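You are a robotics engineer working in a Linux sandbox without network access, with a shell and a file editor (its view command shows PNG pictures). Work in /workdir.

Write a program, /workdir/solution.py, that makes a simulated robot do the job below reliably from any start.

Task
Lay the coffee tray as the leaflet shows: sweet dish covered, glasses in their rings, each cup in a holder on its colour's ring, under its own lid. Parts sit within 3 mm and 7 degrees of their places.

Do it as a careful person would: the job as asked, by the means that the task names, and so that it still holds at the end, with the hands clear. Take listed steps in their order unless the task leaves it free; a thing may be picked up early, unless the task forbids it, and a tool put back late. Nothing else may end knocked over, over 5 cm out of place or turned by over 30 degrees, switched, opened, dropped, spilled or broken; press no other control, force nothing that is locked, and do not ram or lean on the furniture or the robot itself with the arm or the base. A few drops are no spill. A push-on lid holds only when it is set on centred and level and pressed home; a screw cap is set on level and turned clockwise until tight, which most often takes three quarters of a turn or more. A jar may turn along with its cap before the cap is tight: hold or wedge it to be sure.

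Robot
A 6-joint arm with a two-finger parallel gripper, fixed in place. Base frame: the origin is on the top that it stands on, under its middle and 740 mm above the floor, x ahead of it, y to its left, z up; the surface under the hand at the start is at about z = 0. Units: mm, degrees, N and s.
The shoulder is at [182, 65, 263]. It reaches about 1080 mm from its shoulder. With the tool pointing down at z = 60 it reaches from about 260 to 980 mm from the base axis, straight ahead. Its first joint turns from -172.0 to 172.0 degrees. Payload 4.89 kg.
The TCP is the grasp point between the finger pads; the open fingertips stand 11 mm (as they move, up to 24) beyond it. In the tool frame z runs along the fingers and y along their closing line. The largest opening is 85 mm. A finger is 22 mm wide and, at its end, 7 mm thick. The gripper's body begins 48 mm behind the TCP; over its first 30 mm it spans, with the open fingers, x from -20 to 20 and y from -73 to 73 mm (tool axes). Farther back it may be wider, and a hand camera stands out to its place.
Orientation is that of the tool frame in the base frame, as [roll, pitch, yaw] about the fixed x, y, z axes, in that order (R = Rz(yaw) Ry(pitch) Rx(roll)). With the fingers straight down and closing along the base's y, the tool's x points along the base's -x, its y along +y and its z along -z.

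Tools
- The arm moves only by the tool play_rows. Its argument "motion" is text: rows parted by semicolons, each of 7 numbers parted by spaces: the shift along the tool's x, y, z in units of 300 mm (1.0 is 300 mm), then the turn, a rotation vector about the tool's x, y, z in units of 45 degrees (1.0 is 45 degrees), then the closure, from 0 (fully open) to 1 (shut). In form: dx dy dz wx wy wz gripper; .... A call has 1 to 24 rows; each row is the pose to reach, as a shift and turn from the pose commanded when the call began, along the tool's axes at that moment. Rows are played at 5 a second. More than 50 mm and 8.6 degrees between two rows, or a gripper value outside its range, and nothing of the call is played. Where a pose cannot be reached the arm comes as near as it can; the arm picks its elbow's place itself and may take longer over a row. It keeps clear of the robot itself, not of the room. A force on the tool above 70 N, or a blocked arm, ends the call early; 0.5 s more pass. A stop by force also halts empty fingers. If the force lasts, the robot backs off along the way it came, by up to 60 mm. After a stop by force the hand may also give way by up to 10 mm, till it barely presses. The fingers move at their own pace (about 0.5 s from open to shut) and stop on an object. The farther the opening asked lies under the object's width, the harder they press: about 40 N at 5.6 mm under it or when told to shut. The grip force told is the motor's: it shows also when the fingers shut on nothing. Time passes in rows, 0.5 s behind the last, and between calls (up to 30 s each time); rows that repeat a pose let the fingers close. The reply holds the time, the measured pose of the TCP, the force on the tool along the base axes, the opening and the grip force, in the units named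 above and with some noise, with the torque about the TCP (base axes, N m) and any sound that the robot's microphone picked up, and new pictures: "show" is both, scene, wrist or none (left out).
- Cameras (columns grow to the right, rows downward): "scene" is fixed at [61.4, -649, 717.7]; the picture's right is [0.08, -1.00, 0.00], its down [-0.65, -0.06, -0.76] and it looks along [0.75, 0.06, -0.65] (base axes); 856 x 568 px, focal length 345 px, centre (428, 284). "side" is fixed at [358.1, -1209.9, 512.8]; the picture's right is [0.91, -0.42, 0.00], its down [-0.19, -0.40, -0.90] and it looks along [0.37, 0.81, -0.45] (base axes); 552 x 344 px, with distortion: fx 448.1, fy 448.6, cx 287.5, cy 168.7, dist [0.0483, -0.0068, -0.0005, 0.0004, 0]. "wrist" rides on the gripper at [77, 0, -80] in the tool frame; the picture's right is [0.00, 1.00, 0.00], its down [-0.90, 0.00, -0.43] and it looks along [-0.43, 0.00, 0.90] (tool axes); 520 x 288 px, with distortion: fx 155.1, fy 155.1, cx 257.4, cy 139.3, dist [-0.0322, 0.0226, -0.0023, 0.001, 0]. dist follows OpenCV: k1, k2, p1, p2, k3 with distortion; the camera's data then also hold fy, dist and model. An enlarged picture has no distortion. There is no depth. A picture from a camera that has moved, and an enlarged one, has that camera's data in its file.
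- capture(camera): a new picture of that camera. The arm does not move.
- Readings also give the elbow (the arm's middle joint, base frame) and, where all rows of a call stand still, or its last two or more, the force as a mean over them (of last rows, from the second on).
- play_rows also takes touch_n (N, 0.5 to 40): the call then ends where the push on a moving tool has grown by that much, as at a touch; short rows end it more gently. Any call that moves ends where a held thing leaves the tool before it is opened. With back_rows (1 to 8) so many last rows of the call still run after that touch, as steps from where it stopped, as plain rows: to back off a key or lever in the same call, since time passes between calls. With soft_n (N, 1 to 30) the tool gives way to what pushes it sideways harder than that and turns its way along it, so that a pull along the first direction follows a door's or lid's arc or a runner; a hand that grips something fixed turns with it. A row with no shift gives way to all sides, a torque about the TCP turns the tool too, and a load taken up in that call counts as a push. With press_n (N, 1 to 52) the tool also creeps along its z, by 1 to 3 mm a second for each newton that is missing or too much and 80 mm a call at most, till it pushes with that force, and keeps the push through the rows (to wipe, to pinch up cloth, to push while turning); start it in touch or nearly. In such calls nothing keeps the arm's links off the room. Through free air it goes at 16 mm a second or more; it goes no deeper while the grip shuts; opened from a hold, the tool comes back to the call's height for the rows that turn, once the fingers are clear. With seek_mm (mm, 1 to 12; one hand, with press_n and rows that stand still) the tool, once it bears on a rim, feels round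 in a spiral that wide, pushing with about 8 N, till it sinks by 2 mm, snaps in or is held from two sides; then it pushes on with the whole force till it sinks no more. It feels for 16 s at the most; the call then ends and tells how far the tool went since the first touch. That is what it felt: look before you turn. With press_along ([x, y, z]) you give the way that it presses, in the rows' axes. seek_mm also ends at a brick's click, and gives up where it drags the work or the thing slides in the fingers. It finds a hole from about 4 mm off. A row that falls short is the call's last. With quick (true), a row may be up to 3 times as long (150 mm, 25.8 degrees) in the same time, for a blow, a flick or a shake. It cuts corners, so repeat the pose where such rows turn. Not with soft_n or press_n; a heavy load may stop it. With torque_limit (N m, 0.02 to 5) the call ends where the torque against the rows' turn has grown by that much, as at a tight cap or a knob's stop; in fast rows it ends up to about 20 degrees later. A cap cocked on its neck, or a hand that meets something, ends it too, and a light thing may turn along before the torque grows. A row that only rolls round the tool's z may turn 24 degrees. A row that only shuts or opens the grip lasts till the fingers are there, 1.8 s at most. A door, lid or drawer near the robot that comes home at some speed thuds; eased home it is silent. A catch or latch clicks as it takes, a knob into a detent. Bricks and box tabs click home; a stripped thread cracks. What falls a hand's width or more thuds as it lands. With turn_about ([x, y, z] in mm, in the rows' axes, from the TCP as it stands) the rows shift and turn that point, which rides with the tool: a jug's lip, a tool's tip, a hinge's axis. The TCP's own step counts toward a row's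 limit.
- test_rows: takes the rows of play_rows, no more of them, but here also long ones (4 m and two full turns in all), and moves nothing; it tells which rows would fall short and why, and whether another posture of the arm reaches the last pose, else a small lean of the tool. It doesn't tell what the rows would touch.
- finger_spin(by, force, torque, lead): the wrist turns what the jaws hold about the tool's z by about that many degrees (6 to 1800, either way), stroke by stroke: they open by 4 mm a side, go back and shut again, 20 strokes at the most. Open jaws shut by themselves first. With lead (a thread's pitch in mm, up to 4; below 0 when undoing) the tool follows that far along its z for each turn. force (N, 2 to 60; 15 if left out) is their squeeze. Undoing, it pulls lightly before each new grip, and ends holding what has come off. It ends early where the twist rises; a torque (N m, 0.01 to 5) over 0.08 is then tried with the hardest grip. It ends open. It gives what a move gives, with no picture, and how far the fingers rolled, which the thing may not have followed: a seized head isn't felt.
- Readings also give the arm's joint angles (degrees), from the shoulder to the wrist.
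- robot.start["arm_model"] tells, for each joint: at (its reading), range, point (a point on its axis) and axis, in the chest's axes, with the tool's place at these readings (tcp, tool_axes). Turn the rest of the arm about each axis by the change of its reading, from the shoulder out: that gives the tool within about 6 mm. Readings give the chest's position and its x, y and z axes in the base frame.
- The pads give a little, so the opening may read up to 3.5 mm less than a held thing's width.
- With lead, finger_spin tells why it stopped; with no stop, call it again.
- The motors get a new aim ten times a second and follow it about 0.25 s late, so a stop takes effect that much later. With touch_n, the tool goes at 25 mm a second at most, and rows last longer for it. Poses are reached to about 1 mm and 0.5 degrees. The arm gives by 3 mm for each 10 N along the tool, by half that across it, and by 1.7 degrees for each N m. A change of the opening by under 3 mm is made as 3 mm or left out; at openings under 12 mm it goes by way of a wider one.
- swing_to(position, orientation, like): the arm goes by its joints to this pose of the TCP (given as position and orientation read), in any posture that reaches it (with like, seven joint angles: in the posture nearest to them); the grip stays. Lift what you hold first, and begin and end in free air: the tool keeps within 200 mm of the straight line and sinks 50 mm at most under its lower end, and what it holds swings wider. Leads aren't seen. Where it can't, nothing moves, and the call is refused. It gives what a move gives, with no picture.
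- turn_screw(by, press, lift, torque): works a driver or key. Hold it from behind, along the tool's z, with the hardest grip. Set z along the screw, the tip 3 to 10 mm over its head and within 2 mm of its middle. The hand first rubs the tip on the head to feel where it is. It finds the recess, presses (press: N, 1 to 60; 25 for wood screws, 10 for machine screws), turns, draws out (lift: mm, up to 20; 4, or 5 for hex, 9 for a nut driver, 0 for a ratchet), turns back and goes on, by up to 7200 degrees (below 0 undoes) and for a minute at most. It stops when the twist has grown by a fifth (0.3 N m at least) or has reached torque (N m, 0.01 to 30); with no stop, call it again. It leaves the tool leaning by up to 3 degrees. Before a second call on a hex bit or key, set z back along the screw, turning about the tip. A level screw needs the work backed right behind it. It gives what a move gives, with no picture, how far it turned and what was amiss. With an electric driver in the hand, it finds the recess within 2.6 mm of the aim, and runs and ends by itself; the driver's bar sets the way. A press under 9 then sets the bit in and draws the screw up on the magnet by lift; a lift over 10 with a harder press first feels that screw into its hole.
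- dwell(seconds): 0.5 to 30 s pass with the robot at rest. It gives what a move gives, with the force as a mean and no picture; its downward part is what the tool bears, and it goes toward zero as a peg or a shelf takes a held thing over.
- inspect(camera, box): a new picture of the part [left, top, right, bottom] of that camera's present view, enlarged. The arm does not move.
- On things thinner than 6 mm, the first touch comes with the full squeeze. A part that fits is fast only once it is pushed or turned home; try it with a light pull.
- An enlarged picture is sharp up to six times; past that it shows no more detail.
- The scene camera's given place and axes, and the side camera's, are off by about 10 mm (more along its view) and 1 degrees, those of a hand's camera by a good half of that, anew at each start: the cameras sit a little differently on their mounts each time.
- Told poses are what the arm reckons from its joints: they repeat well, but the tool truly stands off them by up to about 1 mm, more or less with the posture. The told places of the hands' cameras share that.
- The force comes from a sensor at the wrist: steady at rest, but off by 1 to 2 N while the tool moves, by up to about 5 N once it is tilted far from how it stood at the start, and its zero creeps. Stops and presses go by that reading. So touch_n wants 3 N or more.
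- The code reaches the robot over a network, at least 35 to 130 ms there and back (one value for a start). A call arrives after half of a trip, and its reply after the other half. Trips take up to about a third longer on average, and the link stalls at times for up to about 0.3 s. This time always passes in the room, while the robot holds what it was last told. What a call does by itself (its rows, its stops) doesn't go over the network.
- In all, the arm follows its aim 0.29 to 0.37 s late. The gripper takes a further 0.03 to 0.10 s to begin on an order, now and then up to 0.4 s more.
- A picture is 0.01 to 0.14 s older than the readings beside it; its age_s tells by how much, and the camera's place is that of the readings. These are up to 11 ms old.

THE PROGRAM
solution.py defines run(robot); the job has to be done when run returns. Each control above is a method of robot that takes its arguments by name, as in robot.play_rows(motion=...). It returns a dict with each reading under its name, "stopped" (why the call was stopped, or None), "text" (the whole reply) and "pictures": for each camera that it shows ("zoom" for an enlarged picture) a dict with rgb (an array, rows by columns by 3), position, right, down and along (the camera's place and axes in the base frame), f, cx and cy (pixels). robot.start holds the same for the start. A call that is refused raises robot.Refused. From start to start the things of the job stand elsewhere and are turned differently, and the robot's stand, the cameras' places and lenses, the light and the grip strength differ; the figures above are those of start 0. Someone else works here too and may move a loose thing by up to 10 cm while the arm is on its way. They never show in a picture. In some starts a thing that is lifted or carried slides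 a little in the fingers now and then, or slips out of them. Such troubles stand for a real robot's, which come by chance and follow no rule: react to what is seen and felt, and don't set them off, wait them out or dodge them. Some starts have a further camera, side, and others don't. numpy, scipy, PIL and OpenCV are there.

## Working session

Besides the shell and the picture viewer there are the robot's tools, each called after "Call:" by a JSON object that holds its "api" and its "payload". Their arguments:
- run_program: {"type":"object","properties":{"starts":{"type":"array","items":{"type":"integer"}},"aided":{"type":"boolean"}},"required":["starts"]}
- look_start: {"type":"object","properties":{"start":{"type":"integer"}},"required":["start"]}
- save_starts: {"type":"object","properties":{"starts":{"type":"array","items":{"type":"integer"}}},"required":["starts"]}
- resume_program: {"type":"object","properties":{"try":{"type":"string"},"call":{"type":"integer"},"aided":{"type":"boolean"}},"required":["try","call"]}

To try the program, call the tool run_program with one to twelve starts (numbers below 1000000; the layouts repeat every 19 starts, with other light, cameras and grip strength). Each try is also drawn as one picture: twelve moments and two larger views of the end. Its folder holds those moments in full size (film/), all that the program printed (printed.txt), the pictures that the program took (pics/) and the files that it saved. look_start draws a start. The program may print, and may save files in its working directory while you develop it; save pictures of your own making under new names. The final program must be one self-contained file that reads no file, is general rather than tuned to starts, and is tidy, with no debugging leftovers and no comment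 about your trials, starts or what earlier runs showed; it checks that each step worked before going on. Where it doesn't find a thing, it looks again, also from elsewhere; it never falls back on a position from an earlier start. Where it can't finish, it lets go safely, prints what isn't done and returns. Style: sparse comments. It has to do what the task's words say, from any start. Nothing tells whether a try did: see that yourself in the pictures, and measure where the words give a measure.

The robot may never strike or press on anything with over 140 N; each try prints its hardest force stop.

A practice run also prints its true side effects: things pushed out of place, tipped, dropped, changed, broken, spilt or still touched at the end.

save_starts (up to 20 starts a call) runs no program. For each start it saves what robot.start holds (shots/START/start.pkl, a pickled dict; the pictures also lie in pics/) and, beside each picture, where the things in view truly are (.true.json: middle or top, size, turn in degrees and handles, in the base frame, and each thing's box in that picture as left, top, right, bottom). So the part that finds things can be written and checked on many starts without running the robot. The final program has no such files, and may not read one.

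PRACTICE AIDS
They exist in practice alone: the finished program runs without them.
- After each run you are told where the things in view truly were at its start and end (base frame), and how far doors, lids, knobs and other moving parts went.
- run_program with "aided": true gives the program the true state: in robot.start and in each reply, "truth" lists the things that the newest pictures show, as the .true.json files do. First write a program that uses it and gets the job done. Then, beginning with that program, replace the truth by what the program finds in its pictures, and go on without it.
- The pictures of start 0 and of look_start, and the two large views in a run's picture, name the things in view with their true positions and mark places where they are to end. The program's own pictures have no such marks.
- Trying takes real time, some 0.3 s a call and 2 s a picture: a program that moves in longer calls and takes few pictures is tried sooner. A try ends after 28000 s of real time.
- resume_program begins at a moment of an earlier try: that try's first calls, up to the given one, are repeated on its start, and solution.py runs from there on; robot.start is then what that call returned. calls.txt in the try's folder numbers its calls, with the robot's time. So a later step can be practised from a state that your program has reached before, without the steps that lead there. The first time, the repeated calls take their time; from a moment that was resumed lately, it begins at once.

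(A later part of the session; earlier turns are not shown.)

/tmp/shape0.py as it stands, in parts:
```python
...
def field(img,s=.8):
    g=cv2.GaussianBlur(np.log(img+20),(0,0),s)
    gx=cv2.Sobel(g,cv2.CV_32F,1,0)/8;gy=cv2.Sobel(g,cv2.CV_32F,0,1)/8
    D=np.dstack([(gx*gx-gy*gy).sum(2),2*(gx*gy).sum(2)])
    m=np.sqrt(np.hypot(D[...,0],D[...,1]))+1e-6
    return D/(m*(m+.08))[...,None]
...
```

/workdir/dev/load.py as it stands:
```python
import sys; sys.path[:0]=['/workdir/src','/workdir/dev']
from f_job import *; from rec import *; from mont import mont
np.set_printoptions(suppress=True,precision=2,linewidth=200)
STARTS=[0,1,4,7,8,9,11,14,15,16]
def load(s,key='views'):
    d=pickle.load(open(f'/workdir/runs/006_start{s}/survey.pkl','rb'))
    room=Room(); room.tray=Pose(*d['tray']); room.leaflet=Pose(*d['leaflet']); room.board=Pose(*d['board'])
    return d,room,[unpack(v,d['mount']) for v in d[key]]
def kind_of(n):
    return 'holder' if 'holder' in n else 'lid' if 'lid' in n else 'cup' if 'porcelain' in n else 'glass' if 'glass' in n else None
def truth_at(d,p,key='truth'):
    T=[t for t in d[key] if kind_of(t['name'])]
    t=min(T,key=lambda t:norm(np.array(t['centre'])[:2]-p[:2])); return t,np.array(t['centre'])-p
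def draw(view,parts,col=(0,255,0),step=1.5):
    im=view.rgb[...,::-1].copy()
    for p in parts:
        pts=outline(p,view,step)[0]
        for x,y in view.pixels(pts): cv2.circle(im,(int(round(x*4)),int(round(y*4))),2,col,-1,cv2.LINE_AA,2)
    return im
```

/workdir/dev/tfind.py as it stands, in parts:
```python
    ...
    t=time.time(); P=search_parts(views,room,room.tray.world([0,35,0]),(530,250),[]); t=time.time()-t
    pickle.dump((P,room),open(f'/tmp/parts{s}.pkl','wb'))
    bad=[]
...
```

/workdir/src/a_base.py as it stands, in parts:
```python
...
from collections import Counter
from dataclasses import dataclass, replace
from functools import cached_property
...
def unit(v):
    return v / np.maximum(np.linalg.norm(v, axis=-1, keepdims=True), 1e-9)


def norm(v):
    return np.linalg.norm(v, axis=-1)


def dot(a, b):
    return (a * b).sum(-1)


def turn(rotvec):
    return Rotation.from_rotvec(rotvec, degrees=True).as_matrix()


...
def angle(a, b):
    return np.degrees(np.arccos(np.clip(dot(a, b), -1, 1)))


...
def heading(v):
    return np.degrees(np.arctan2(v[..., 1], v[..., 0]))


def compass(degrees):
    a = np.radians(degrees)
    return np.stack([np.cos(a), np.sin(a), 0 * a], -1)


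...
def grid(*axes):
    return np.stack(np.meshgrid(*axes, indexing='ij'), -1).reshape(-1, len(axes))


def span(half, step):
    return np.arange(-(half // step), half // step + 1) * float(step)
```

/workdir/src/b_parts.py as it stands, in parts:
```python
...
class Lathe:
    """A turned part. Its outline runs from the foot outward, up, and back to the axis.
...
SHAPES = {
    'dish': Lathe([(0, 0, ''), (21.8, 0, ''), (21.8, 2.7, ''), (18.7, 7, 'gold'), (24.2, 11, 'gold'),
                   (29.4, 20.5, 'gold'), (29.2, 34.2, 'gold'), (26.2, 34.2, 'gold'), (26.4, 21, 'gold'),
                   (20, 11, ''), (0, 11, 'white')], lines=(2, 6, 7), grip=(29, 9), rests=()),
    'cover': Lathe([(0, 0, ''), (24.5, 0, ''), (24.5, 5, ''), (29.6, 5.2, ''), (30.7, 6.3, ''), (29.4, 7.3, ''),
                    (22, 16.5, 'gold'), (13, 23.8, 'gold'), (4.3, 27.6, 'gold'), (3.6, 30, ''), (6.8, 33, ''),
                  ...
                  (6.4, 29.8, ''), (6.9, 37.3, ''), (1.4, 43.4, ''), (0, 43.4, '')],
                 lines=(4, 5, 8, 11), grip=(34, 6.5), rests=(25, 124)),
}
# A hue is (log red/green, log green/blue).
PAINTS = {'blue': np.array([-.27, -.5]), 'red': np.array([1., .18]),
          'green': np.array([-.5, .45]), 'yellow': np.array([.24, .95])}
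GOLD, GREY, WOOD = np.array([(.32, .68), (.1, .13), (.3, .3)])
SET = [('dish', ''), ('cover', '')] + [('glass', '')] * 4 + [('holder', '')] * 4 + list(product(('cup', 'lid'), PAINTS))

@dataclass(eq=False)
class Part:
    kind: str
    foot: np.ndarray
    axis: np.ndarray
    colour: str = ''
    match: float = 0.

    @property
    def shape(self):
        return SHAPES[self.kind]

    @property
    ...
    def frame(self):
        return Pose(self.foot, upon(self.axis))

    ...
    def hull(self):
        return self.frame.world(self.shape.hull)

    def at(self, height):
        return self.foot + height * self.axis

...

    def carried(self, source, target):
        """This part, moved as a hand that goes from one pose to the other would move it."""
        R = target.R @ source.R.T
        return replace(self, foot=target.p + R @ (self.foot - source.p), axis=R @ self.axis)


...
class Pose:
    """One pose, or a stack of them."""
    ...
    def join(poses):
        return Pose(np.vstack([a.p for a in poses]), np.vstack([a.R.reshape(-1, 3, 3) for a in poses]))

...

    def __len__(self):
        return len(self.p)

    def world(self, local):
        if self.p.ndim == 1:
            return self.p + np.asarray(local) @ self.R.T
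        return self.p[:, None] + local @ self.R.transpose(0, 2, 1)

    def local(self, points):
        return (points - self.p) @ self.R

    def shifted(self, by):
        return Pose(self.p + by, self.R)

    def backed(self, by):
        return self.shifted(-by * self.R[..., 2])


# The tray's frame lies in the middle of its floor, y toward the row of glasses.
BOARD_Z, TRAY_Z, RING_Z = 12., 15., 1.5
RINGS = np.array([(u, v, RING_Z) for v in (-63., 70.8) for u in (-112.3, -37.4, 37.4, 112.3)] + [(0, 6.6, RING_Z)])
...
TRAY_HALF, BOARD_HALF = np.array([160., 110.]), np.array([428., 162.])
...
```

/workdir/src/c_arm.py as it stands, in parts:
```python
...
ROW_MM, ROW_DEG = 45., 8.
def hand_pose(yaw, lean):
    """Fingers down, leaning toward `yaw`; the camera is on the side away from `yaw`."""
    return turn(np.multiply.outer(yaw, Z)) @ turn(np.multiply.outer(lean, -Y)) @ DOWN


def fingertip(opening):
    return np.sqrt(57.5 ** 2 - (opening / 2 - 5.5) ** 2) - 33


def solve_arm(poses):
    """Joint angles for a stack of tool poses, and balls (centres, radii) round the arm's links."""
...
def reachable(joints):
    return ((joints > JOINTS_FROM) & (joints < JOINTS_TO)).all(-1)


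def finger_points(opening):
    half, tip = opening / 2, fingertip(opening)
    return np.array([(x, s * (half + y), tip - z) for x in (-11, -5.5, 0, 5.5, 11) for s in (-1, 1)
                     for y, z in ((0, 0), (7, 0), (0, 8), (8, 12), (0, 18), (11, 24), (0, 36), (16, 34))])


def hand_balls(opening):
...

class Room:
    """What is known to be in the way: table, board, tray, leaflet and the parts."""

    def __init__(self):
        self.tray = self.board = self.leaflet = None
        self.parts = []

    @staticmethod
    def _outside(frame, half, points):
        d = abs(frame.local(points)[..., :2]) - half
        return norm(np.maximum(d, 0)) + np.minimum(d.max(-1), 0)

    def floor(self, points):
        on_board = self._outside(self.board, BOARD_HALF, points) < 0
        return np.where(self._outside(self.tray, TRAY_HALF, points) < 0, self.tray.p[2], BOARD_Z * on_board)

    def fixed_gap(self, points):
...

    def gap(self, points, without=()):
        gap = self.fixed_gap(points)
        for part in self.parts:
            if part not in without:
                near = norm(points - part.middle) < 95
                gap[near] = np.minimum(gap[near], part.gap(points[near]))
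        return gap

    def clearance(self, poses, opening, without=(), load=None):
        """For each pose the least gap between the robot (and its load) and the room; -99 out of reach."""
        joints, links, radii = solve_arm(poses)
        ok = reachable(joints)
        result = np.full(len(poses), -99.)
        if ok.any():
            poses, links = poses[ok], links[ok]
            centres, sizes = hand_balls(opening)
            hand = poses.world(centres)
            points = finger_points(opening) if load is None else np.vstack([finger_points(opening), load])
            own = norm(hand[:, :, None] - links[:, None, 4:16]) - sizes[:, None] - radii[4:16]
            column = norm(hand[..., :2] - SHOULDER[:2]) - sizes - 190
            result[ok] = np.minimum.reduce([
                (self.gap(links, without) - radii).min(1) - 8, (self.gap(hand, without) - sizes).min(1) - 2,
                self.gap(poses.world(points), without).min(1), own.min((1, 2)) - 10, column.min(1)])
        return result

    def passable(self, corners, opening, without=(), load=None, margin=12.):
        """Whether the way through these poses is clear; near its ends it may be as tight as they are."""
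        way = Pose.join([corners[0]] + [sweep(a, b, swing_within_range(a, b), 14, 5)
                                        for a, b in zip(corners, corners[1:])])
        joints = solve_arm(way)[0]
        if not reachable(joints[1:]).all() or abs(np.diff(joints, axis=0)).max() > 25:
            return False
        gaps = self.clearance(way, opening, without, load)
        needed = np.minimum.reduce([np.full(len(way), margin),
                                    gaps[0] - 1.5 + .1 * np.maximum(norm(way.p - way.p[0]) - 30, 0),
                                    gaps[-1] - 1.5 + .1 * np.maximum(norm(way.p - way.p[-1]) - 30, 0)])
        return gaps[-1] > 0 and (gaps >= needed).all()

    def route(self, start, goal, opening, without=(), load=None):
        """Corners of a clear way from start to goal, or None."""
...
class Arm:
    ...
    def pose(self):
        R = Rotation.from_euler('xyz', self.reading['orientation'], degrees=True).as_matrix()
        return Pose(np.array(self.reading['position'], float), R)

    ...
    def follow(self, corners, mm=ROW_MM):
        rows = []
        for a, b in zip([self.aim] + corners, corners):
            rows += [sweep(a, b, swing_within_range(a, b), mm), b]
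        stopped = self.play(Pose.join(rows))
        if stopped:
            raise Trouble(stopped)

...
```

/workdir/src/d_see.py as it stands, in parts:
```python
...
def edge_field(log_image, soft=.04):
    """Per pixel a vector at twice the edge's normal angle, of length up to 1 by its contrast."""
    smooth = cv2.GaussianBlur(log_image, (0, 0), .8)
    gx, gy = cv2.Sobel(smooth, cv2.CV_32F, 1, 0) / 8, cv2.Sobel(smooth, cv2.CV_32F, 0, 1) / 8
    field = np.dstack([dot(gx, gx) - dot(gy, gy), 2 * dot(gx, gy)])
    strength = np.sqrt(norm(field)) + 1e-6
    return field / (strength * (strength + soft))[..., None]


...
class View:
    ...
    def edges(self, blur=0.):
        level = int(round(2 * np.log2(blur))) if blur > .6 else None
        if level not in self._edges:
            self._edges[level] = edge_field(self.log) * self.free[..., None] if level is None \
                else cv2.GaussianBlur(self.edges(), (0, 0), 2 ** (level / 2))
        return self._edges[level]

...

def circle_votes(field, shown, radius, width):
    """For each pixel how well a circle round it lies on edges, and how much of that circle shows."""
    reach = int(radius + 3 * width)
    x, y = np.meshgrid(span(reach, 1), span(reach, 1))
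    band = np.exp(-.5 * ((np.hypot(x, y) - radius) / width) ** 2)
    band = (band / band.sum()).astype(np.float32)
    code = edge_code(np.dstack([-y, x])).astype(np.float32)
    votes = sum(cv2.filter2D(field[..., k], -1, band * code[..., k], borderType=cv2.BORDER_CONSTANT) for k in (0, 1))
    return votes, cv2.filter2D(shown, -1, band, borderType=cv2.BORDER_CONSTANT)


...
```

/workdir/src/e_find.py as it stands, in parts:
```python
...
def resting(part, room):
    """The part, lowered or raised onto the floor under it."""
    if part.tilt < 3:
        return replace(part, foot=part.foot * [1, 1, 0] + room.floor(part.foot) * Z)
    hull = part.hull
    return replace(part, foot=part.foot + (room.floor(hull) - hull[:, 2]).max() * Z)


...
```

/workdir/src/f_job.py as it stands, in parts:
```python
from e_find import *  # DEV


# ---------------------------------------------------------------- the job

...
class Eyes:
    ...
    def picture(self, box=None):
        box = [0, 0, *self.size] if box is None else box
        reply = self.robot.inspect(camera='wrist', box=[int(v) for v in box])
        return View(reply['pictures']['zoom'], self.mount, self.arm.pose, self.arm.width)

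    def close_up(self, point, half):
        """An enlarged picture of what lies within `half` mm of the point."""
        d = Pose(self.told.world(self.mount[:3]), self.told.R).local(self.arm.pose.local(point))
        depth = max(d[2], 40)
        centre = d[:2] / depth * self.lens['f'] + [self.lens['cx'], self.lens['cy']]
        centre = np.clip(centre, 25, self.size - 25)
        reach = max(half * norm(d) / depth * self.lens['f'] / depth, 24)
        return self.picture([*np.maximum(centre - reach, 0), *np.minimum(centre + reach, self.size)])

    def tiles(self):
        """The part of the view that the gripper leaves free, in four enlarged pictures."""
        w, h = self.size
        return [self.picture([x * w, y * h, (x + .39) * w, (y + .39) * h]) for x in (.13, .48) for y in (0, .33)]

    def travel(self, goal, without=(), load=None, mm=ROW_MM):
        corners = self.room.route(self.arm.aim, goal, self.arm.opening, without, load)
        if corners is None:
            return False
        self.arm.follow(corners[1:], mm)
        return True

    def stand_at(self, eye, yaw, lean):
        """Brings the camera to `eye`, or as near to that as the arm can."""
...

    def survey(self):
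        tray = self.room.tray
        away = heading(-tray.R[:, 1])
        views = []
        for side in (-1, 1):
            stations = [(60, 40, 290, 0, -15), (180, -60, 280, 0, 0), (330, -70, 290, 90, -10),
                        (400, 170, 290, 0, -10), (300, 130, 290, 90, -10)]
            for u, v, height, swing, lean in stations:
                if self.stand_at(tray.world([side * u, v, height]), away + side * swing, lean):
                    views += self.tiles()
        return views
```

View /tmp/m.png

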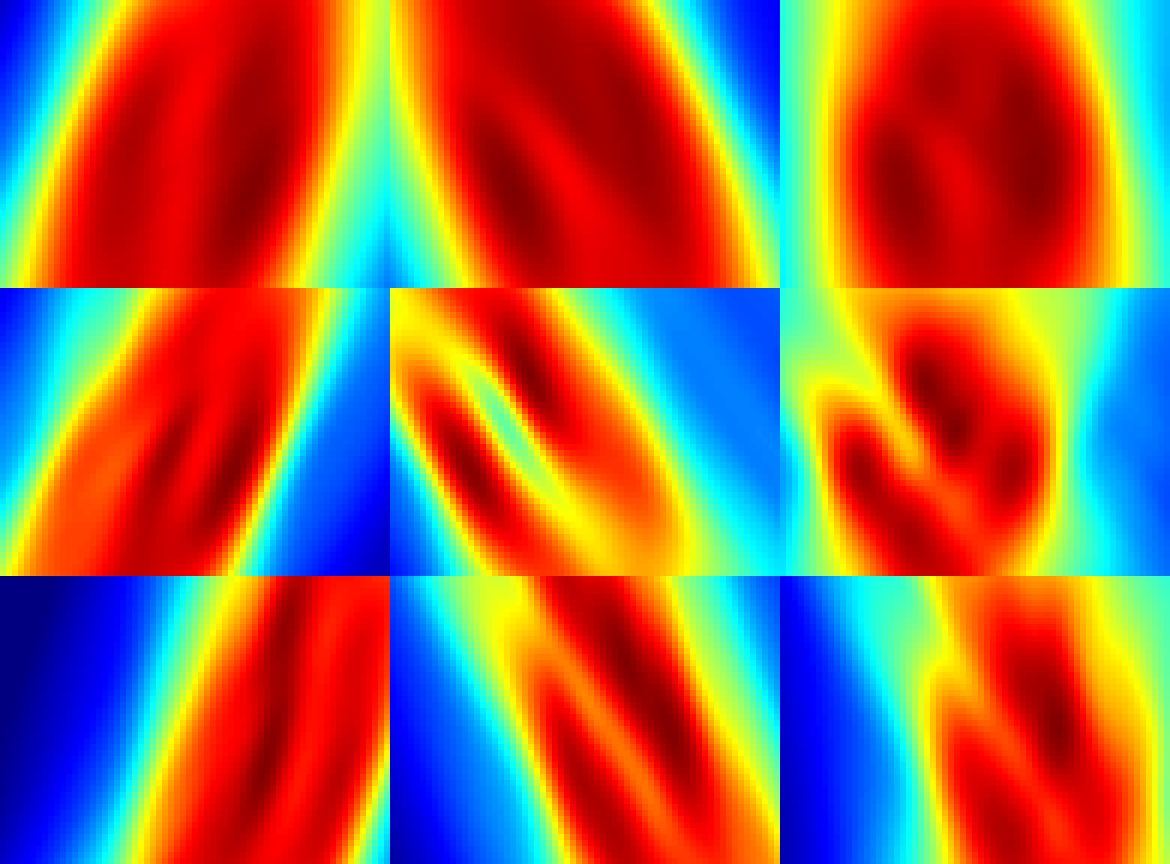

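```bash
cd /workdir; python - <<'E'
import re
s=open('/workdir/src/c_arm.py').read()
s=s.replace('''    def gap(self, points, without=()):
        gap = self.fixed_gap(points)
        for part in self.parts:
            if part not in without:
                near = norm(points - part.middle) < 95
                gap[near] = np.minimum(gap[near], part.gap(points[near]))
        return gap
''','''    def changed(self, without=None, adding=None):
        return replace(self, parts=[p for p in self.parts + [adding] if p and p is not without])

    def gap(self, points):
        gap = self.fixed_gap(points)
        low = points[..., 2] < 200
        points, gaps = points[low], gap[low]
        for part in self.parts:
            near = (abs(points - part.middle) < 90).all(-1)
            gaps[near] = np.minimum(gaps[near], part.gap(points[near]))
        gap[low] = gaps
        return gap
''')
s=s.replace('''class Room:
    """What is known to be in the way: table, board, tray, leaflet and the parts."""

    def __init__(self):
        self.tray = self.board = self.leaflet = None
        self.parts = []
''','''@dataclass
class Room:
    """What is known to be in the way: table, board, tray, leaflet and the parts."""
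    tray: Pose = None
    board: Pose = None
    leaflet: Pose = None
    parts: list = field(default_factory=list)
''')
s=s.replace(", without=()","").replace(", without)",")").replace("opening, without, load","opening, load")
s=s.replace('''    def __len__(self):''','''    def __len__(self):''')
open('/workdir/src/c_arm.py','w').write(s)
s=open('/workdir/src/a_base.py').read()
s=s.replace("import dataclass, replace","import dataclass, field, replace")
open('/workdir/src/a_base.py','w').write(s)
s=open('/workdir/src/d_see.py').read()
s=s.replace("field = np.dstack([dot(gx","doubled = np.dstack([dot(gx").replace("np.sqrt(norm(field))","np.sqrt(norm(doubled))").replace("return field / (strength","return doubled / (strength")
s=s.replace("def circle_votes(field, shown","def circle_votes(edges, shown").replace("cv2.filter2D(field[","cv2.filter2D(edges[")
open('/workdir/src/d_see.py','w').write(s)
s=open('/workdir/src/b_parts.py').read()
s=s.replace('''                 lines=(4, 5, 8, 11), grip=(34, 6.5), rests=(25, 124)),
}
''','''                 lines=(4, 5, 8, 11), grip=(34, 6.5), rests=(25, 124)),
}
RING_SHAPES = {f'{kind} ring': Lathe([(0, -2, ''), (r + 3.4, -2, ''), (r + 3.4, 0, ''), (r + 3.3, 4, ''), (r + .1, 4, ''),
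                                      (r, 0, ''), (0, 0, '')], lines=(2, 3, 4, 5), grip=(0, 0), rests=())
               for kind, r in (('dish', 22.6), ('glass', 18.4), ('holder', 19.5))}
''')
s=s.replace("        return SHAPES[self.kind]\n","        return SHAPES.get(self.kind) or RING_SHAPES[self.kind]\n")
s=s.replace('''    def carried(self, source, target):''','''    def within(self, frame):
        return self.carried(frame, ORIGIN)

    def placed(self, frame):
        return self.carried(ORIGIN, frame)

    def carried(self, source, target):''')
s=s.replace("# The tray's frame lies","ORIGIN = Pose(np.zeros(3), np.eye(3))\n# The tray's frame lies")
open('/workdir/src/b_parts.py','w').write(s)
s=open('/workdir/src/f_job.py').read()
s=s.replace("from e_find import *","from e_plan import *")
s=s.replace('''    def travel(self, goal, without=(), load=None, mm=ROW_MM):
        corners = self.room.route(self.arm.aim, goal, self.arm.opening, without, load)
        if corners is None:
            return False
        self.arm.follow(corners[1:], mm)
        return True
''','''    def travel(self, goal, load=None):
        corners = self.room.route(self.arm.aim, goal, self.arm.opening, load)
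        if corners:
            self.arm.follow(corners[1:])
        return bool(corners)
''')
old=s[s.index("    def close_up"):s.index("    def tiles")]
s=s.replace(old,'''    def close_up(self, points, margin):
        """An enlarged picture of these points and `margin` mm round them."""
        camera = Pose(self.told.world(self.mount[:3]), self.told.R @ turn(self.mount[3:]))
        d = camera.local(self.arm.pose.local(np.reshape(points, (-1, 3))))
        depth = np.maximum(d[:, 2:], 40)
        pixels = d[:, :2] / depth * self.lens['f'] + [self.lens['cx'], self.lens['cy']]
        reach = margin * norm(d)[:, None] * self.lens['f'] / depth ** 2
        first, last = (pixels - reach).min(0), (pixels + reach).max(0)
        centre, half = np.clip((first + last) / 2, 25, self.size - 25), np.maximum((last - first) / 2, 24)
        return self.picture([*np.maximum(centre - half, 0), *np.minimum(centre + half, self.size)])

''')
s=s[:s.index("    def survey")]+'''    def survey(self):
        """Pictures of the whole board and of the table beside it."""
        tray = self.room.tray
        away = heading(-tray.R[:, 1])
        stations = [(60, 40, 0, -15), (180, -60, 0, 0), (330, -70, 90, -10), (400, 170, 0, -10), (300, 130, 90, -10)]
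        views = []
        for side, (u, v, swing, lean) in product((-1, 1), stations):
            if self.stand_at(tray.world([side * u, v, 290]), away + side * swing, lean):
                views += self.tiles()
        return views

    def look_round(self, point):
        """Pictures of what lies round the point, from two sides."""
        views = []
        for swing in (-45, 45):
            yaw = heading(point) + swing
            if self.stand_at(point * [1, 1, 0] - 40 * compass(yaw) + 310 * Z, yaw, -10):
                views += self.tiles()
        return views
'''
s=s.replace("# ---------------------------------------------------------------- the job","# ---------------------------------------------------------------- looking")
open('/workdir/src/f_eyes.py','w').write(s)
E
rm src/f_job.py; sed -i 's/from f_job import/from g_job import/' dev/*.py
cat > src/e_plan.py <<'E'
from e_find import *  # DEV


# ---------------------------------------------------------------- planning a move

SLACK, SQUEEZE = 14., 4.5
STAND_OFF = 85.


@dataclass
class Hold:
    """A way to hold a part: where it then sits in the tool's frame, and how wide it is there."""
    part: Part
    width: float
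    lean: float
    cost: float

    @property
    def contact(self):
        """The point of the part's axis that lies between the pads."""
        return self.part.at(np.clip(dot((fingertip(self.width) - 8) * Z - self.part.foot, self.part.axis),
                                    0, self.part.shape.height))

    def poses(self, part, yaws):
        """Poses of the hand with which the held part lies as this one does."""
        R = part.frame.R @ turn(np.multiply.outer(yaws, Z)) @ self.part.frame.R.T
        return Pose(part.foot - R @ self.part.foot, R)

    def pose_near(self, part, hand):
        """Of those poses, the one that is turned least from this."""
        axis = hand.R @ self.part.axis
        R = turn(unit(np.cross(axis, part.axis)) * angle(axis, part.axis)) @ hand.R
        return Pose(part.foot - R @ self.part.foot, R)


def holds(part):
    shape = part.shape
    grips = [(shape.grip_z, shape.grip_depth, 0), (shape.grip_z, .6 * shape.grip_depth, 1.5)]
    leans = span(42, 7)
    if part.tilt > 45:
        top = shape.rim[1]
        grips = [(top - 6, 9, 0), (top - 6, 5, 1), (top / 2, 9, 2), (11, 7, 4)] if top > 20 else grips + [(top, 7, 2)]
        leans = span(130, 10)
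    heights = np.arange(0, shape.height, .5)
    radii = np.interp(heights, shape.outer[1:, 1], shape.outer[1:, 0])
    found = []
    for (height, depth, cost), lean in product(grips, leans):
        axis = hand_pose(0., lean).T @ Z
        x, _, z = ((heights - height)[:, None] * axis).T
        width = 2 * radii[(abs(x) <= 11) & (z <= depth) & (z > depth - 36)].max()
        held = replace(part, foot=(fingertip(width) - depth) * Z - height * axis, axis=axis)
        found.append(Hold(held, width, lean, cost + abs(lean) / (7 if part.tilt < 45 else 25) + .5 * (lean < 0)))
    return sorted(found, key=lambda hold: hold.cost)


def approaches(room, part, hold, hand):
    """Poses in which the open hand can reach or leave the part, best first, and the gaps that they leave."""
    poses, opening = hold.poses(part, np.arange(0, 360, 10.)), hold.width + SLACK
    gaps, bare = np.full(len(poses), 99.), room.changed(without=part)
    stages = [(room, -back, 0) for back in (0, 12, 30, 55, STAND_OFF)] + [(bare, 0, up) for up in (20, 50, 90)]
    for scene, along, up in stages:
        ok = gaps > 1.5
        if ok.any():
            gaps[ok] = np.minimum(gaps[ok], scene.clearance(poses[ok].backed(-along).shifted(up * Z), opening))
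    ok = gaps > 1.5
    if not ok.any():
        return []
    poses, gaps = poses[ok], gaps[ok]
    roomy = np.minimum(bare.clearance(poses, opening + 8), 16)
    joints = solve_arm(poses)[0]
    awkward = abs(joints[:, 5] - solve_arm(Pose.join([hand]))[0][0, 5]) / 90 + np.maximum(abs(joints[:, 5]) - 120, 0) / 15
    merit = 1.5 * np.minimum(gaps, 4) + .4 * roomy - awkward - np.maximum(40 - joints[:, 2], 0) / 10
    return [(merit[k], poses[k]) for k in np.argsort(-merit)]


def free_spots(room, part):
    """Places on the board where the part can be set down for a while: upright, then lying."""
    points = room.board.world(np.c_[grid(span(BOARD_HALF[0] - 32, 12), span(BOARD_HALF[1] - 32, 12))] @ np.eye(2, 3))
    points[:, 2] = BOARD_Z
    space = room.outside(room.tray, TRAY_HALF, points)
    for other in room.parts:
        if other is not part:
            space = np.minimum(space, norm((points - other.middle)[:, :2]) - 32)
    merit = np.minimum(space, 75) - np.maximum(abs(norm(points) - 650) - 150, 0) / 4 - norm(points - part.foot) / 40
    merit[(space < 38) | (norm(points - part.foot) < 40)] = -np.inf
    spots = []
    while len(spots) < 5 and merit.max() > -np.inf:
        spots.append(points[merit.argmax()])
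        merit[norm(points - spots[-1]) < 70] = -np.inf
    yield from (replace(part, foot=spot, axis=Z) for spot in spots)
    for spot, yaw in product(spots[:2] if part.tilt > 45 else (), (0, 180, 90, 270)):
        axis = turn(part.shape.rests[part.tilt > 100 and -1] * compass(heading(room.board.R[:, 0]) + yaw)) @ Z
        yield resting(replace(part, foot=spot - axis * part.shape.height / 2, axis=axis), room)


@dataclass
class Plan:
    hold: Hold
    take: Pose
    target: Part
    put: Pose


def over(put, target, room):
    """The pose from which the camera sees both the held part and its place."""
    rise = max(target.foot[2], room.floor(target.foot) + 5, *(p.hull[:, 2].max() for p in beneath(room, target)))
    aside = unit(-put.R[:, 0] * [1, 1, 0]) * np.clip(18 + 50 * -put.R[2, 0] * -1, 0, 40) * (put.R[2, 2] < -.7)
    return put.shifted((rise + 38 - target.foot[2]) * Z + aside)


def beneath(room, part):
    return [p for p in room.parts if p is not part and norm((p.middle - part.middle)[:2]) < 14 and p.foot[2] < part.foot[2]]


def plan_move(room, hand, part, targets):
    """The best way to bring the part to the first of the targets that it can be brought to."""
    bare = room.changed(without=part)
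    options, takes = holds(part), {}
    for target, steepest in targets:
        best = None
        for k, hold in enumerate(options):
            if abs(hold.lean) > steepest or best and best[0] > 22 - hold.cost:
                continue
            if k not in takes:
                takes[k] = approaches(room, part, hold, hand)
            puts = takes[k] and approaches(bare.changed(adding=target), target, hold, takes[k][0][1])
            for (a, take), (b, put) in sorted(product(takes[k][:3], puts[:3]), key=lambda t: -t[0][0] - t[1][0])[:4]:
                if best and a + b - hold.cost <= best[0]:
                    break
                if bare.route(take.shifted(20 * Z), put.shifted(60 * Z), hold.width, hold.part.hull):
                    best = a + b - hold.cost, Plan(hold, take, target, put)
        if best:
            return best[1]
    return None
E
sed -i 's/_outside/outside/g' src/c_arm.py
cat > src/g_job.py <<'E'
from f_eyes import *  # DEV
E
cat > dev/tplan.py <<'E'
import sys; sys.path[:0]=['/workdir/dev']
from load import *
cv2.setNumThreads(1)
for s in map(int,sys.argv[1:]):
    P,r=pickle.load(open(f'/tmp/parts{s}.pkl','rb')); room=Room(r.tray,r.board,r.leaflet,P)
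    hand=Pose(room.tray.p+300*Z,hand_pose(0.,0.)); tray=room.tray; out=[]
    ring=lambda k:tray.world(RINGS[k]*[1,1,0])
    order=[('dish','',8,0),('cover','',8,29.1)]+[('glass','',k,0) for k in range(4,8)]+[('holder','',k,0) for k in range(4)]+[('cup',c,k,11.3) for k,c in enumerate(PAINTS)]+[('lid',c,k,54.2) for k,c in enumerate(PAINTS)]
    done=[]; T=time.time()
    for kind,c,k,lift in order:
        for attempt in range(4):
            C=sorted([p for p in room.parts if p.kind==kind and p.colour==c and p not in done],key=lambda p:(p.tilt>8,norm(p.foot-ring(k))))
            p=C[0]; goal=replace(p,foot=ring(k)+lift*Z,axis=Z); t=time.time()
            from itertools import chain
            pl=plan_move(room,hand,p,chain([(goal,45)],((x,180) for x in free_spots(room,p))))
            if pl is None: out.append(f'{p.name} FAIL'); break
            if pl.hold.lean or pl.target is not goal or pl.hold.cost: out.append(f"{p.name}(t{p.tilt:.0f}) lean {pl.hold.lean:.0f} c{pl.hold.cost:.1f}"+('' if pl.target is goal else f' ->spot t{pl.target.tilt:.0f}')+(f' {time.time()-t:.0f}s' if time.time()-t>3 else ''))
            room=room.changed(p,pl.target); hand=pl.put
            if pl.target is goal: done.append(goal); break
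    print(s,'%.0fs'%(time.time()-T),'; '.join(out),flush=True)
E
(OMP_NUM_THREADS=1 python dev/tplan.py 0 1 4 7 8 > /tmp/o1 2>&1 & OMP_NUM_THREADS=1 python dev/tplan.py 11 14 15 16 9 > /tmp/o2 2>&1; wait); cat /tmp/o1 /tmp/o2
```

```text
0 2s cover(t0) lean 14 c2.0; holder(t0) lean 7 c1.0; red lid(t0) lean 28 c4.0; yellow lid(t0) lean 7 c1.0
Traceback (most recent call last):
  File "/workdir/dev/tplan.py", line 15, in <module>
    pl=plan_move(room,hand,p,chain([(goal,45)],((x,180) for x in free_spots(room,p))))
  File "/workdir/src/e_plan.py", line 119, in plan_move
    for target, steepest in targets:
                            ^^^^^^^
  File "/workdir/dev/tplan.py", line 15, in <genexpr>
    pl=plan_move(room,hand,p,chain([(goal,45)],((x,180) for x in free_spots(room,p))))
                                                                 ~~~~~~~~~~^^^^^^^^
  File "/workdir/src/e_plan.py", line 92, in free_spots
    axis = turn(part.shape.rests[part.tilt > 100 and -1] * compass(heading(room.board.R[:, 0]) + yaw)) @ Z
                ~~~~~~~~~~~~~~~~^^^^^^^^^^^^^^^^^^^^^^^^
TypeError: tuple indices must be integers or slices, not numpy.bool
11 3s cover(t0) lean 35 c5.0; blue cup(t80) lean -80 c3.7 ->spot t0; green cup(t0) lean 14 c2.0; green lid(t25) lean 14 c2.0
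14 2s cover(t0) lean 21 c3.0; glass(t88) lean -70 c4.3 ->spot t0; red lid(t0) lean 7 c1.0
15 3s cover(t0) lean 42 c7.5; holder(t0) lean 21 c3.0; red cup(t67) lean -30 c1.7; green cup(t0) lean 7 c1.0; red lid(t0) lean 7 c1.0; yellow lid(t26) lean -28 c4.5
16 4s cover(t0) lean 21 c3.0; glass(t86) lean -90 c4.1 ->spot t0; glass(t88) lean -60 c3.9 ->spot t0; holder(t0) lean 21 c3.0; blue cup(t0) lean 14 c2.0; green cup(t0) lean 7 c1.0; yellow cup(t85) lean -40 c3.1; red lid(t0) lean 7 c1.0
9 2s dish FAIL; holder(t0) lean 7 c1.0; yellow cup(t0) lean 14 c2.0; blue lid(t0) lean 21 c3.0; green lid(t0) lean 35 c6.5
```

```bash
cd /workdir; sed -i 's/part.shape.rests\[part.tilt > 100 and -1\]/min(part.shape.rests, key=lambda rest: abs(rest - part.tilt))/' src/e_plan.py; sed -i 's/(goal,45)/(goal,30)/' dev/tplan.py; cat > /tmp/t.py <<'E'
import sys; sys.path[:0]=['/workdir/dev']
from load import *
P,r=pickle.load(open(f'/tmp/parts9.pkl','rb')); room=Room(r.tray,r.board,r.leaflet,P)
p=[p for p in P if p.kind=='dish'][0]; print(p.foot,norm(p.foot))
for h in holds(p):
    if h.lean<20: continue
    poses=h.poses(p,np.arange(0,360,10.)); J=solve_arm(poses)[0]
    g=room.clearance(poses,h.width+14); k=g.argmax()
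    print(h.lean,h.cost,h.width,reachable(J).sum(),g.max().round(1),J[k],[room.clearance(poses.shifted(up*Z),h.width+14)[k].round(1) for up in (20,50,90)])
E
python /tmp/t.py;  python dev/tplan.py 1 4 7 8 15
```

```text
[ 802.66 -686.97   12.  ] 1056.5683337868268
21.0 3.0 58.8 0 -99.0 [-54.62  90.56   0.   103.09  73.01 -52.74] [np.float64(-99.0), np.float64(-99.0), np.float64(-99.0)]
28.0 4.0 58.8 5 -27.4 [-51.76  80.74  26.14 134.38  84.51 -10.42] [np.float64(-20.5), np.float64(-11.5), np.float64(-2.5)]
21.0 4.5 58.71240875912409 0 -99.0 [-54.68  90.32   0.   102.84  73.   -52.8 ] [np.float64(-99.0), np.float64(-99.0), np.float64(-99.0)]
35.0 5.0 58.8 7 -17.0 [-52.12  78.15  35.79 148.34  83.08  -9.98] [np.float64(-9.8), np.float64(-2.3), np.float64(5.6)]
28.0 5.5 58.72700729927007 5 -24.3 [-51.79  79.96  27.29 134.75  84.5  -10.44] [np.float64(-17.6), np.float64(-8.6), np.float64(-0.8)]
42.0 6.0 58.8 9 -20.9 [-48.45  79.35  37.86 158.63  97.7    8.63] [np.float64(-13.0), np.float64(-2.0), np.float64(11.1)]
35.0 6.5 58.74160583941605 7 -14.2 [-52.15  77.44  36.85 148.68  83.07 -10.  ] [np.float64(-7.1), np.float64(-0.6), np.float64(7.3)]
42.0 7.5 58.75620437956204 9 -18.0 [-48.42  78.64  38.98 159.03  97.72   8.66] [np.float64(-10.2), np.float64(0.7), np.float64(13.7)]
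1 2s glass FAIL; holder FAIL
4 4s cover(t0) lean 21 c3.0; glass(t88) lean -80 c4.7 ->spot t0; blue cup(t83) lean -70 c4.3 ->spot t0; green cup(t0) lean 14 c2.0
7 2s cover(t0) lean 7 c1.0; glass(t0) lean 28 c5.5; holder(t0) lean 7 c1.0; blue cup(t0) lean 7 c1.0; yellow lid(t29) lean -21 c3.5
8 3s cover(t0) lean 21 c3.0; glass(t88) lean -70 c4.3 ->spot t0; blue cup(t0) lean 21 c3.0; green cup(t0) lean 14 c2.0; red lid(t0) lean 7 c1.0; yellow lid(t0) lean 28 c5.5
15 3s cover(t0) lean 42 c7.5 ->spot t0; holder(t0) lean 21 c3.0; red cup(t67) lean -30 c1.7; green cup(t0) lean 7 c1.0; red lid(t0) lean 7 c1.0; yellow lid(t26) lean -28 c4.5
```

```bash
cd /workdir; cat > /tmp/t.py <<'E'
import sys; sys.path[:0]=['/workdir/dev']
from load import *
def why(room,pose,opening):
    poses=Pose.join([pose]); J,links,radii=solve_arm(poses); c,sz=hand_balls(opening); hand=poses.world(c)
    a=(room.gap(links)-radii)[0]-8; b=(room.gap(hand)-sz)[0]-2; f=room.gap(poses.world(finger_points(opening)))[0]
    return f'link {a.argmin()} {a.min():.0f} at {links[0,a.argmin()].round()} hand {c[b.argmin()].round()} {b.min():.0f} finger {f.min():.0f} J{J[0].round()}'
if __name__=='__main__':
  P,r=pickle.load(open(f'/tmp/parts9.pkl','rb')); room=Room(r.tray,r.board,r.leaflet,P)
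  p=[p for p in P if p.kind=='dish'][0]; print(room.leaflet.world(LEAFLET).round())
  for h in holds(p):
    if h.cost not in (5,6): continue
    poses=h.poses(p,np.arange(0,360,10.)); J=solve_arm(poses)[0]
    for k in np.flatnonzero(reachable(J)): print(h.lean,why(room,poses[k],h.width+14))
E
cp /tmp/t.py dev/why.py; python /tmp/t.py
```

```text
[[ 426. -516.    0.]
 [ 448.  -97.    0.]
 [ 299.  -89.  258.]
 [ 277. -508.  258.]]
35.0 link 1 -30 at [319. -76. 295.] hand [ 82.   0. -92.] 6 finger 7 J[-47.  82.  27. 142. 103.  19.]
35.0 link 1 -23 at [315. -82. 304.] hand [ 82.   0. -92.] -5 finger 7 J[-49.  80.  32. 146.  96.   9.]
35.0 link 1 -19 at [312. -89. 309.] hand [ 82.   0. -92.] -11 finger 7 J[-50.  79.  35. 149.  90.  -0.]
35.0 link 1 -17 at [309. -96. 311.] hand [ 82.   0. -92.] -11 finger 7 J[-52.  78.  36. 148.  83. -10.]
35.0 link 1 -18 at [ 307. -103.  310.] hand [ 82.   0. -92.] -11 finger 7 J[-54.  78.  35. 146.  77. -20.]
35.0 link 0 -24 at [269. -58. 294.] hand [ 82.   0. -92.] -5 finger 7 J[-55.  79.  32. 141.  71. -30.]
35.0 link 0 -32 at [268. -64. 288.] hand [ 82.   0. -92.] 11 finger 7 J[-56.  82.  26. 134.  65. -41.]
42.0 link 0 -42 at [266. -73. 282.] hand [ 82.   0. -92.] 11 finger 7 J[-59.  84.  25. 133.  55. -51.]
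42.0 link 1 -30 at [322. -66. 284.] hand [ 82.   0. -92.] -19 finger 7 J[-45.  85.  25. 146. 113.  28.]
42.0 link 1 -27 at [319. -73. 298.] hand [ 82.   0. -92.] 2 finger 7 J[-47.  81.  33. 154. 105.  18.]
42.0 link 1 -21 at [316. -80. 306.] hand [ 82.   0. -92.] -14 finger 7 J[-48.  79.  38. 159.  98.   9.]
42.0 link 1 -17 at [312. -89. 311.] hand [ 82.   0. -92.] -27 finger 7 J[-50.  78.  41. 161.  90.  -0.]
42.0 link 1 -15 at [309. -97. 313.] hand [ 82.   0. -92.] -27 finger 7 J[-52.  78.  42. 161.  82.  -9.]
42.0 link 0 -18 at [269. -55. 299.] hand [ 82.   0. -92.] -27 finger 7 J[-54.  78.  41. 158.  74. -19.]
42.0 link 0 -24 at [268. -61. 296.] hand [ 82.   0. -92.] -14 finger 7 J[-56.  79.  38. 153.  67. -28.]
42.0 link 0 -32 at [266. -68. 291.] hand [ 82.   0. -92.] 6 finger 7 J[-58.  81.  33. 145.  60. -39.]
-28.0 link 1 -26 at [ 309. -101.  302.] hand [ -7. -46. -29.] 27 finger 7 J[-53.  80.  26. 133.  79. 159.]
-28.0 link 1 -32 at [ 307. -107.  296.] hand [ -7. -46. -29.] 27 finger 7 J[-54.  82.  22. 128.  75. 149.]
```

View /workdir/runs/006_start9/film.png

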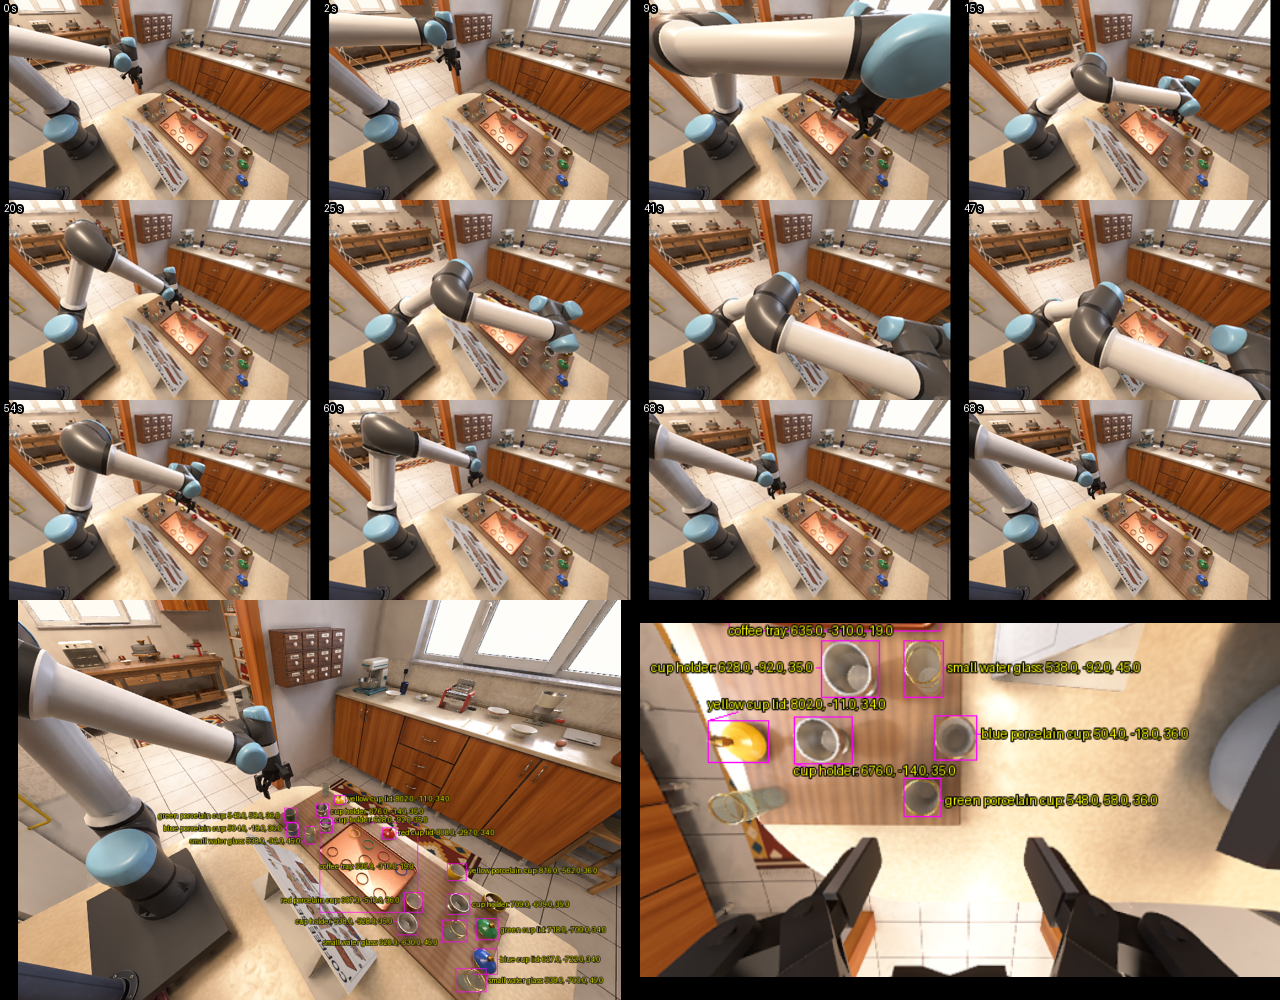

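```bash
cd /workdir; cat > /tmp/t.py <<'E'
import sys; sys.path[:0]=['/workdir/dev']
from why import *
P,r=pickle.load(open(f'/tmp/parts1.pkl','rb')); room=Room(r.tray,r.board,r.leaflet,P)
print(room.tray.local(room.leaflet.world(LEAFLET)).round())
for p in [p for p in P if p.tilt>45]:
    print(p.kind,room.tray.local(p.foot),room.tray.local(p.at(p.shape.height)),p.tilt)
    out=[]
    for h in holds(p):
        poses=h.poses(p,np.arange(0,360,10.))
        for sl in (14,8):
            g=room.clearance(poses,h.width+sl); k=g.argmax(); out.append((g[k],sl,h,poses[k]))
    out.sort(key=lambda t:-t[0])
    for g,sl,h,pose in out[:7]: print('  ',round(g,1),sl,h.lean,round(h.cost,1),round(h.width),pose.R[:,2].round(2),why(room,pose,h.width+sl))
    room=room.changed(p)
E
python /tmp/t.py
```

```text
[[-206.  146.  -15.]
 [ 214.  156.  -15.]
 [ 211.  305.  243.]
 [-209.  295.  243.]]
glass [-321.63  162.87    0.7 ] [-312.7   228.52    3.08] 87.94904682034
   -0.6 8 110.0 8.4 37 [-0.26  0.27 -0.93] link 20 65 at [ 249. -332.  296.] hand [ 82.   0. -92.] 8 finger -1 J[-81.  29. 124. 134. 103. 154.]
   -0.6 8 -110.0 8.9 37 [-0.26  0.27 -0.93] link 20 65 at [ 249. -332.  296.] hand [  7.  32. -23.] 11 finger -1 J[-81.  29. 124. 134. 103. -26.]
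   -0.8 8 80.0 7.2 37 [ 0.32  0.06 -0.95] link 20 12 at [ 143. -273.  277.] hand [ -7. -32. -23.] 12 finger -1 J[-101.   24.  140.  157.   73.  132.]
   -0.8 8 90.0 7.6 37 [ 0.08  0.1  -0.99] link 20 4 at [ 184. -281.  286.] hand [ -7. -32. -23.] 9 finger -1 J[-92.  24. 136. 154.  86. 141.]
   -0.8 8 -80.0 7.7 37 [ 0.32  0.06 -0.95] link 20 12 at [ 143. -273.  277.] hand [  7.  32. -23.] 12 finger -1 J[-101.   24.  140.  157.   73.  -48.]
   -0.8 8 100.0 8.0 37 [-0.03  0.24 -0.97] link 20 44 at [ 204. -319.  298.] hand [ -7. -32. -23.] 14 finger -1 J[-88.  26. 129. 141.  91. 144.]
   -0.8 8 -90.0 8.1 37 [ 0.08  0.1  -0.99] link 20 4 at [ 184. -281.  286.] hand [  7.  32. -23.] 9 finger -1 J[-92.  24. 136. 154.  86. -39.]
holder [-268.92  164.11    2.15] [-270.55  207.99   11.99] 77.35920164621923
   6.8 14 -120.0 9.3 47 [-0.53  0.43 -0.73] link 0 72 at [224. -47. 400.] hand [  7.  55. -32.] 8 finger 7 J[-70.  36. 112. 110. 110. -19.]
   6.6 14 110.0 5.4 55 [-0.2   0.56 -0.8 ] link 0 81 at [210. -66. 409.] hand [ -7. -58. -34.] 9 finger 7 J[-81.  31. 118. 113.  97. 143.]
   6.6 14 -110.0 5.9 55 [-0.2   0.56 -0.8 ] link 0 81 at [210. -66. 409.] hand [  7.  58. -34.] 9 finger 7 J[-81.  31. 118. 113.  97. -37.]
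   6.5 14 -100.0 5.5 55 [-0.08  0.47 -0.88] link 20 69 at [ 226. -335.  313.] hand [  7.  58. -34.] 7 finger 7 J[-85.  26. 125. 123.  92. -41.]
   6.5 14 100.0 5.0 55 [-0.08  0.47 -0.88] link 20 69 at [ 226. -335.  313.] hand [ -7. -58. -34.] 7 finger 7 J[-85.  26. 125. 123.  92. 139.]
   6.1 14 -100.0 8.5 46 [-0.2   0.35 -0.92] link 20 65 at [ 262. -319.  305.] hand [  7.  54. -32.] 8 finger 6 J[-78.  28. 124. 129.  97. -34.]
   5.8 14 -110.0 8.9 46 [-0.32  0.45 -0.84] link 0 79 at [216. -53. 407.] hand [  7.  54. -32.] 13 finger 6 J[-76.  32. 117. 118. 101. -30.]
```

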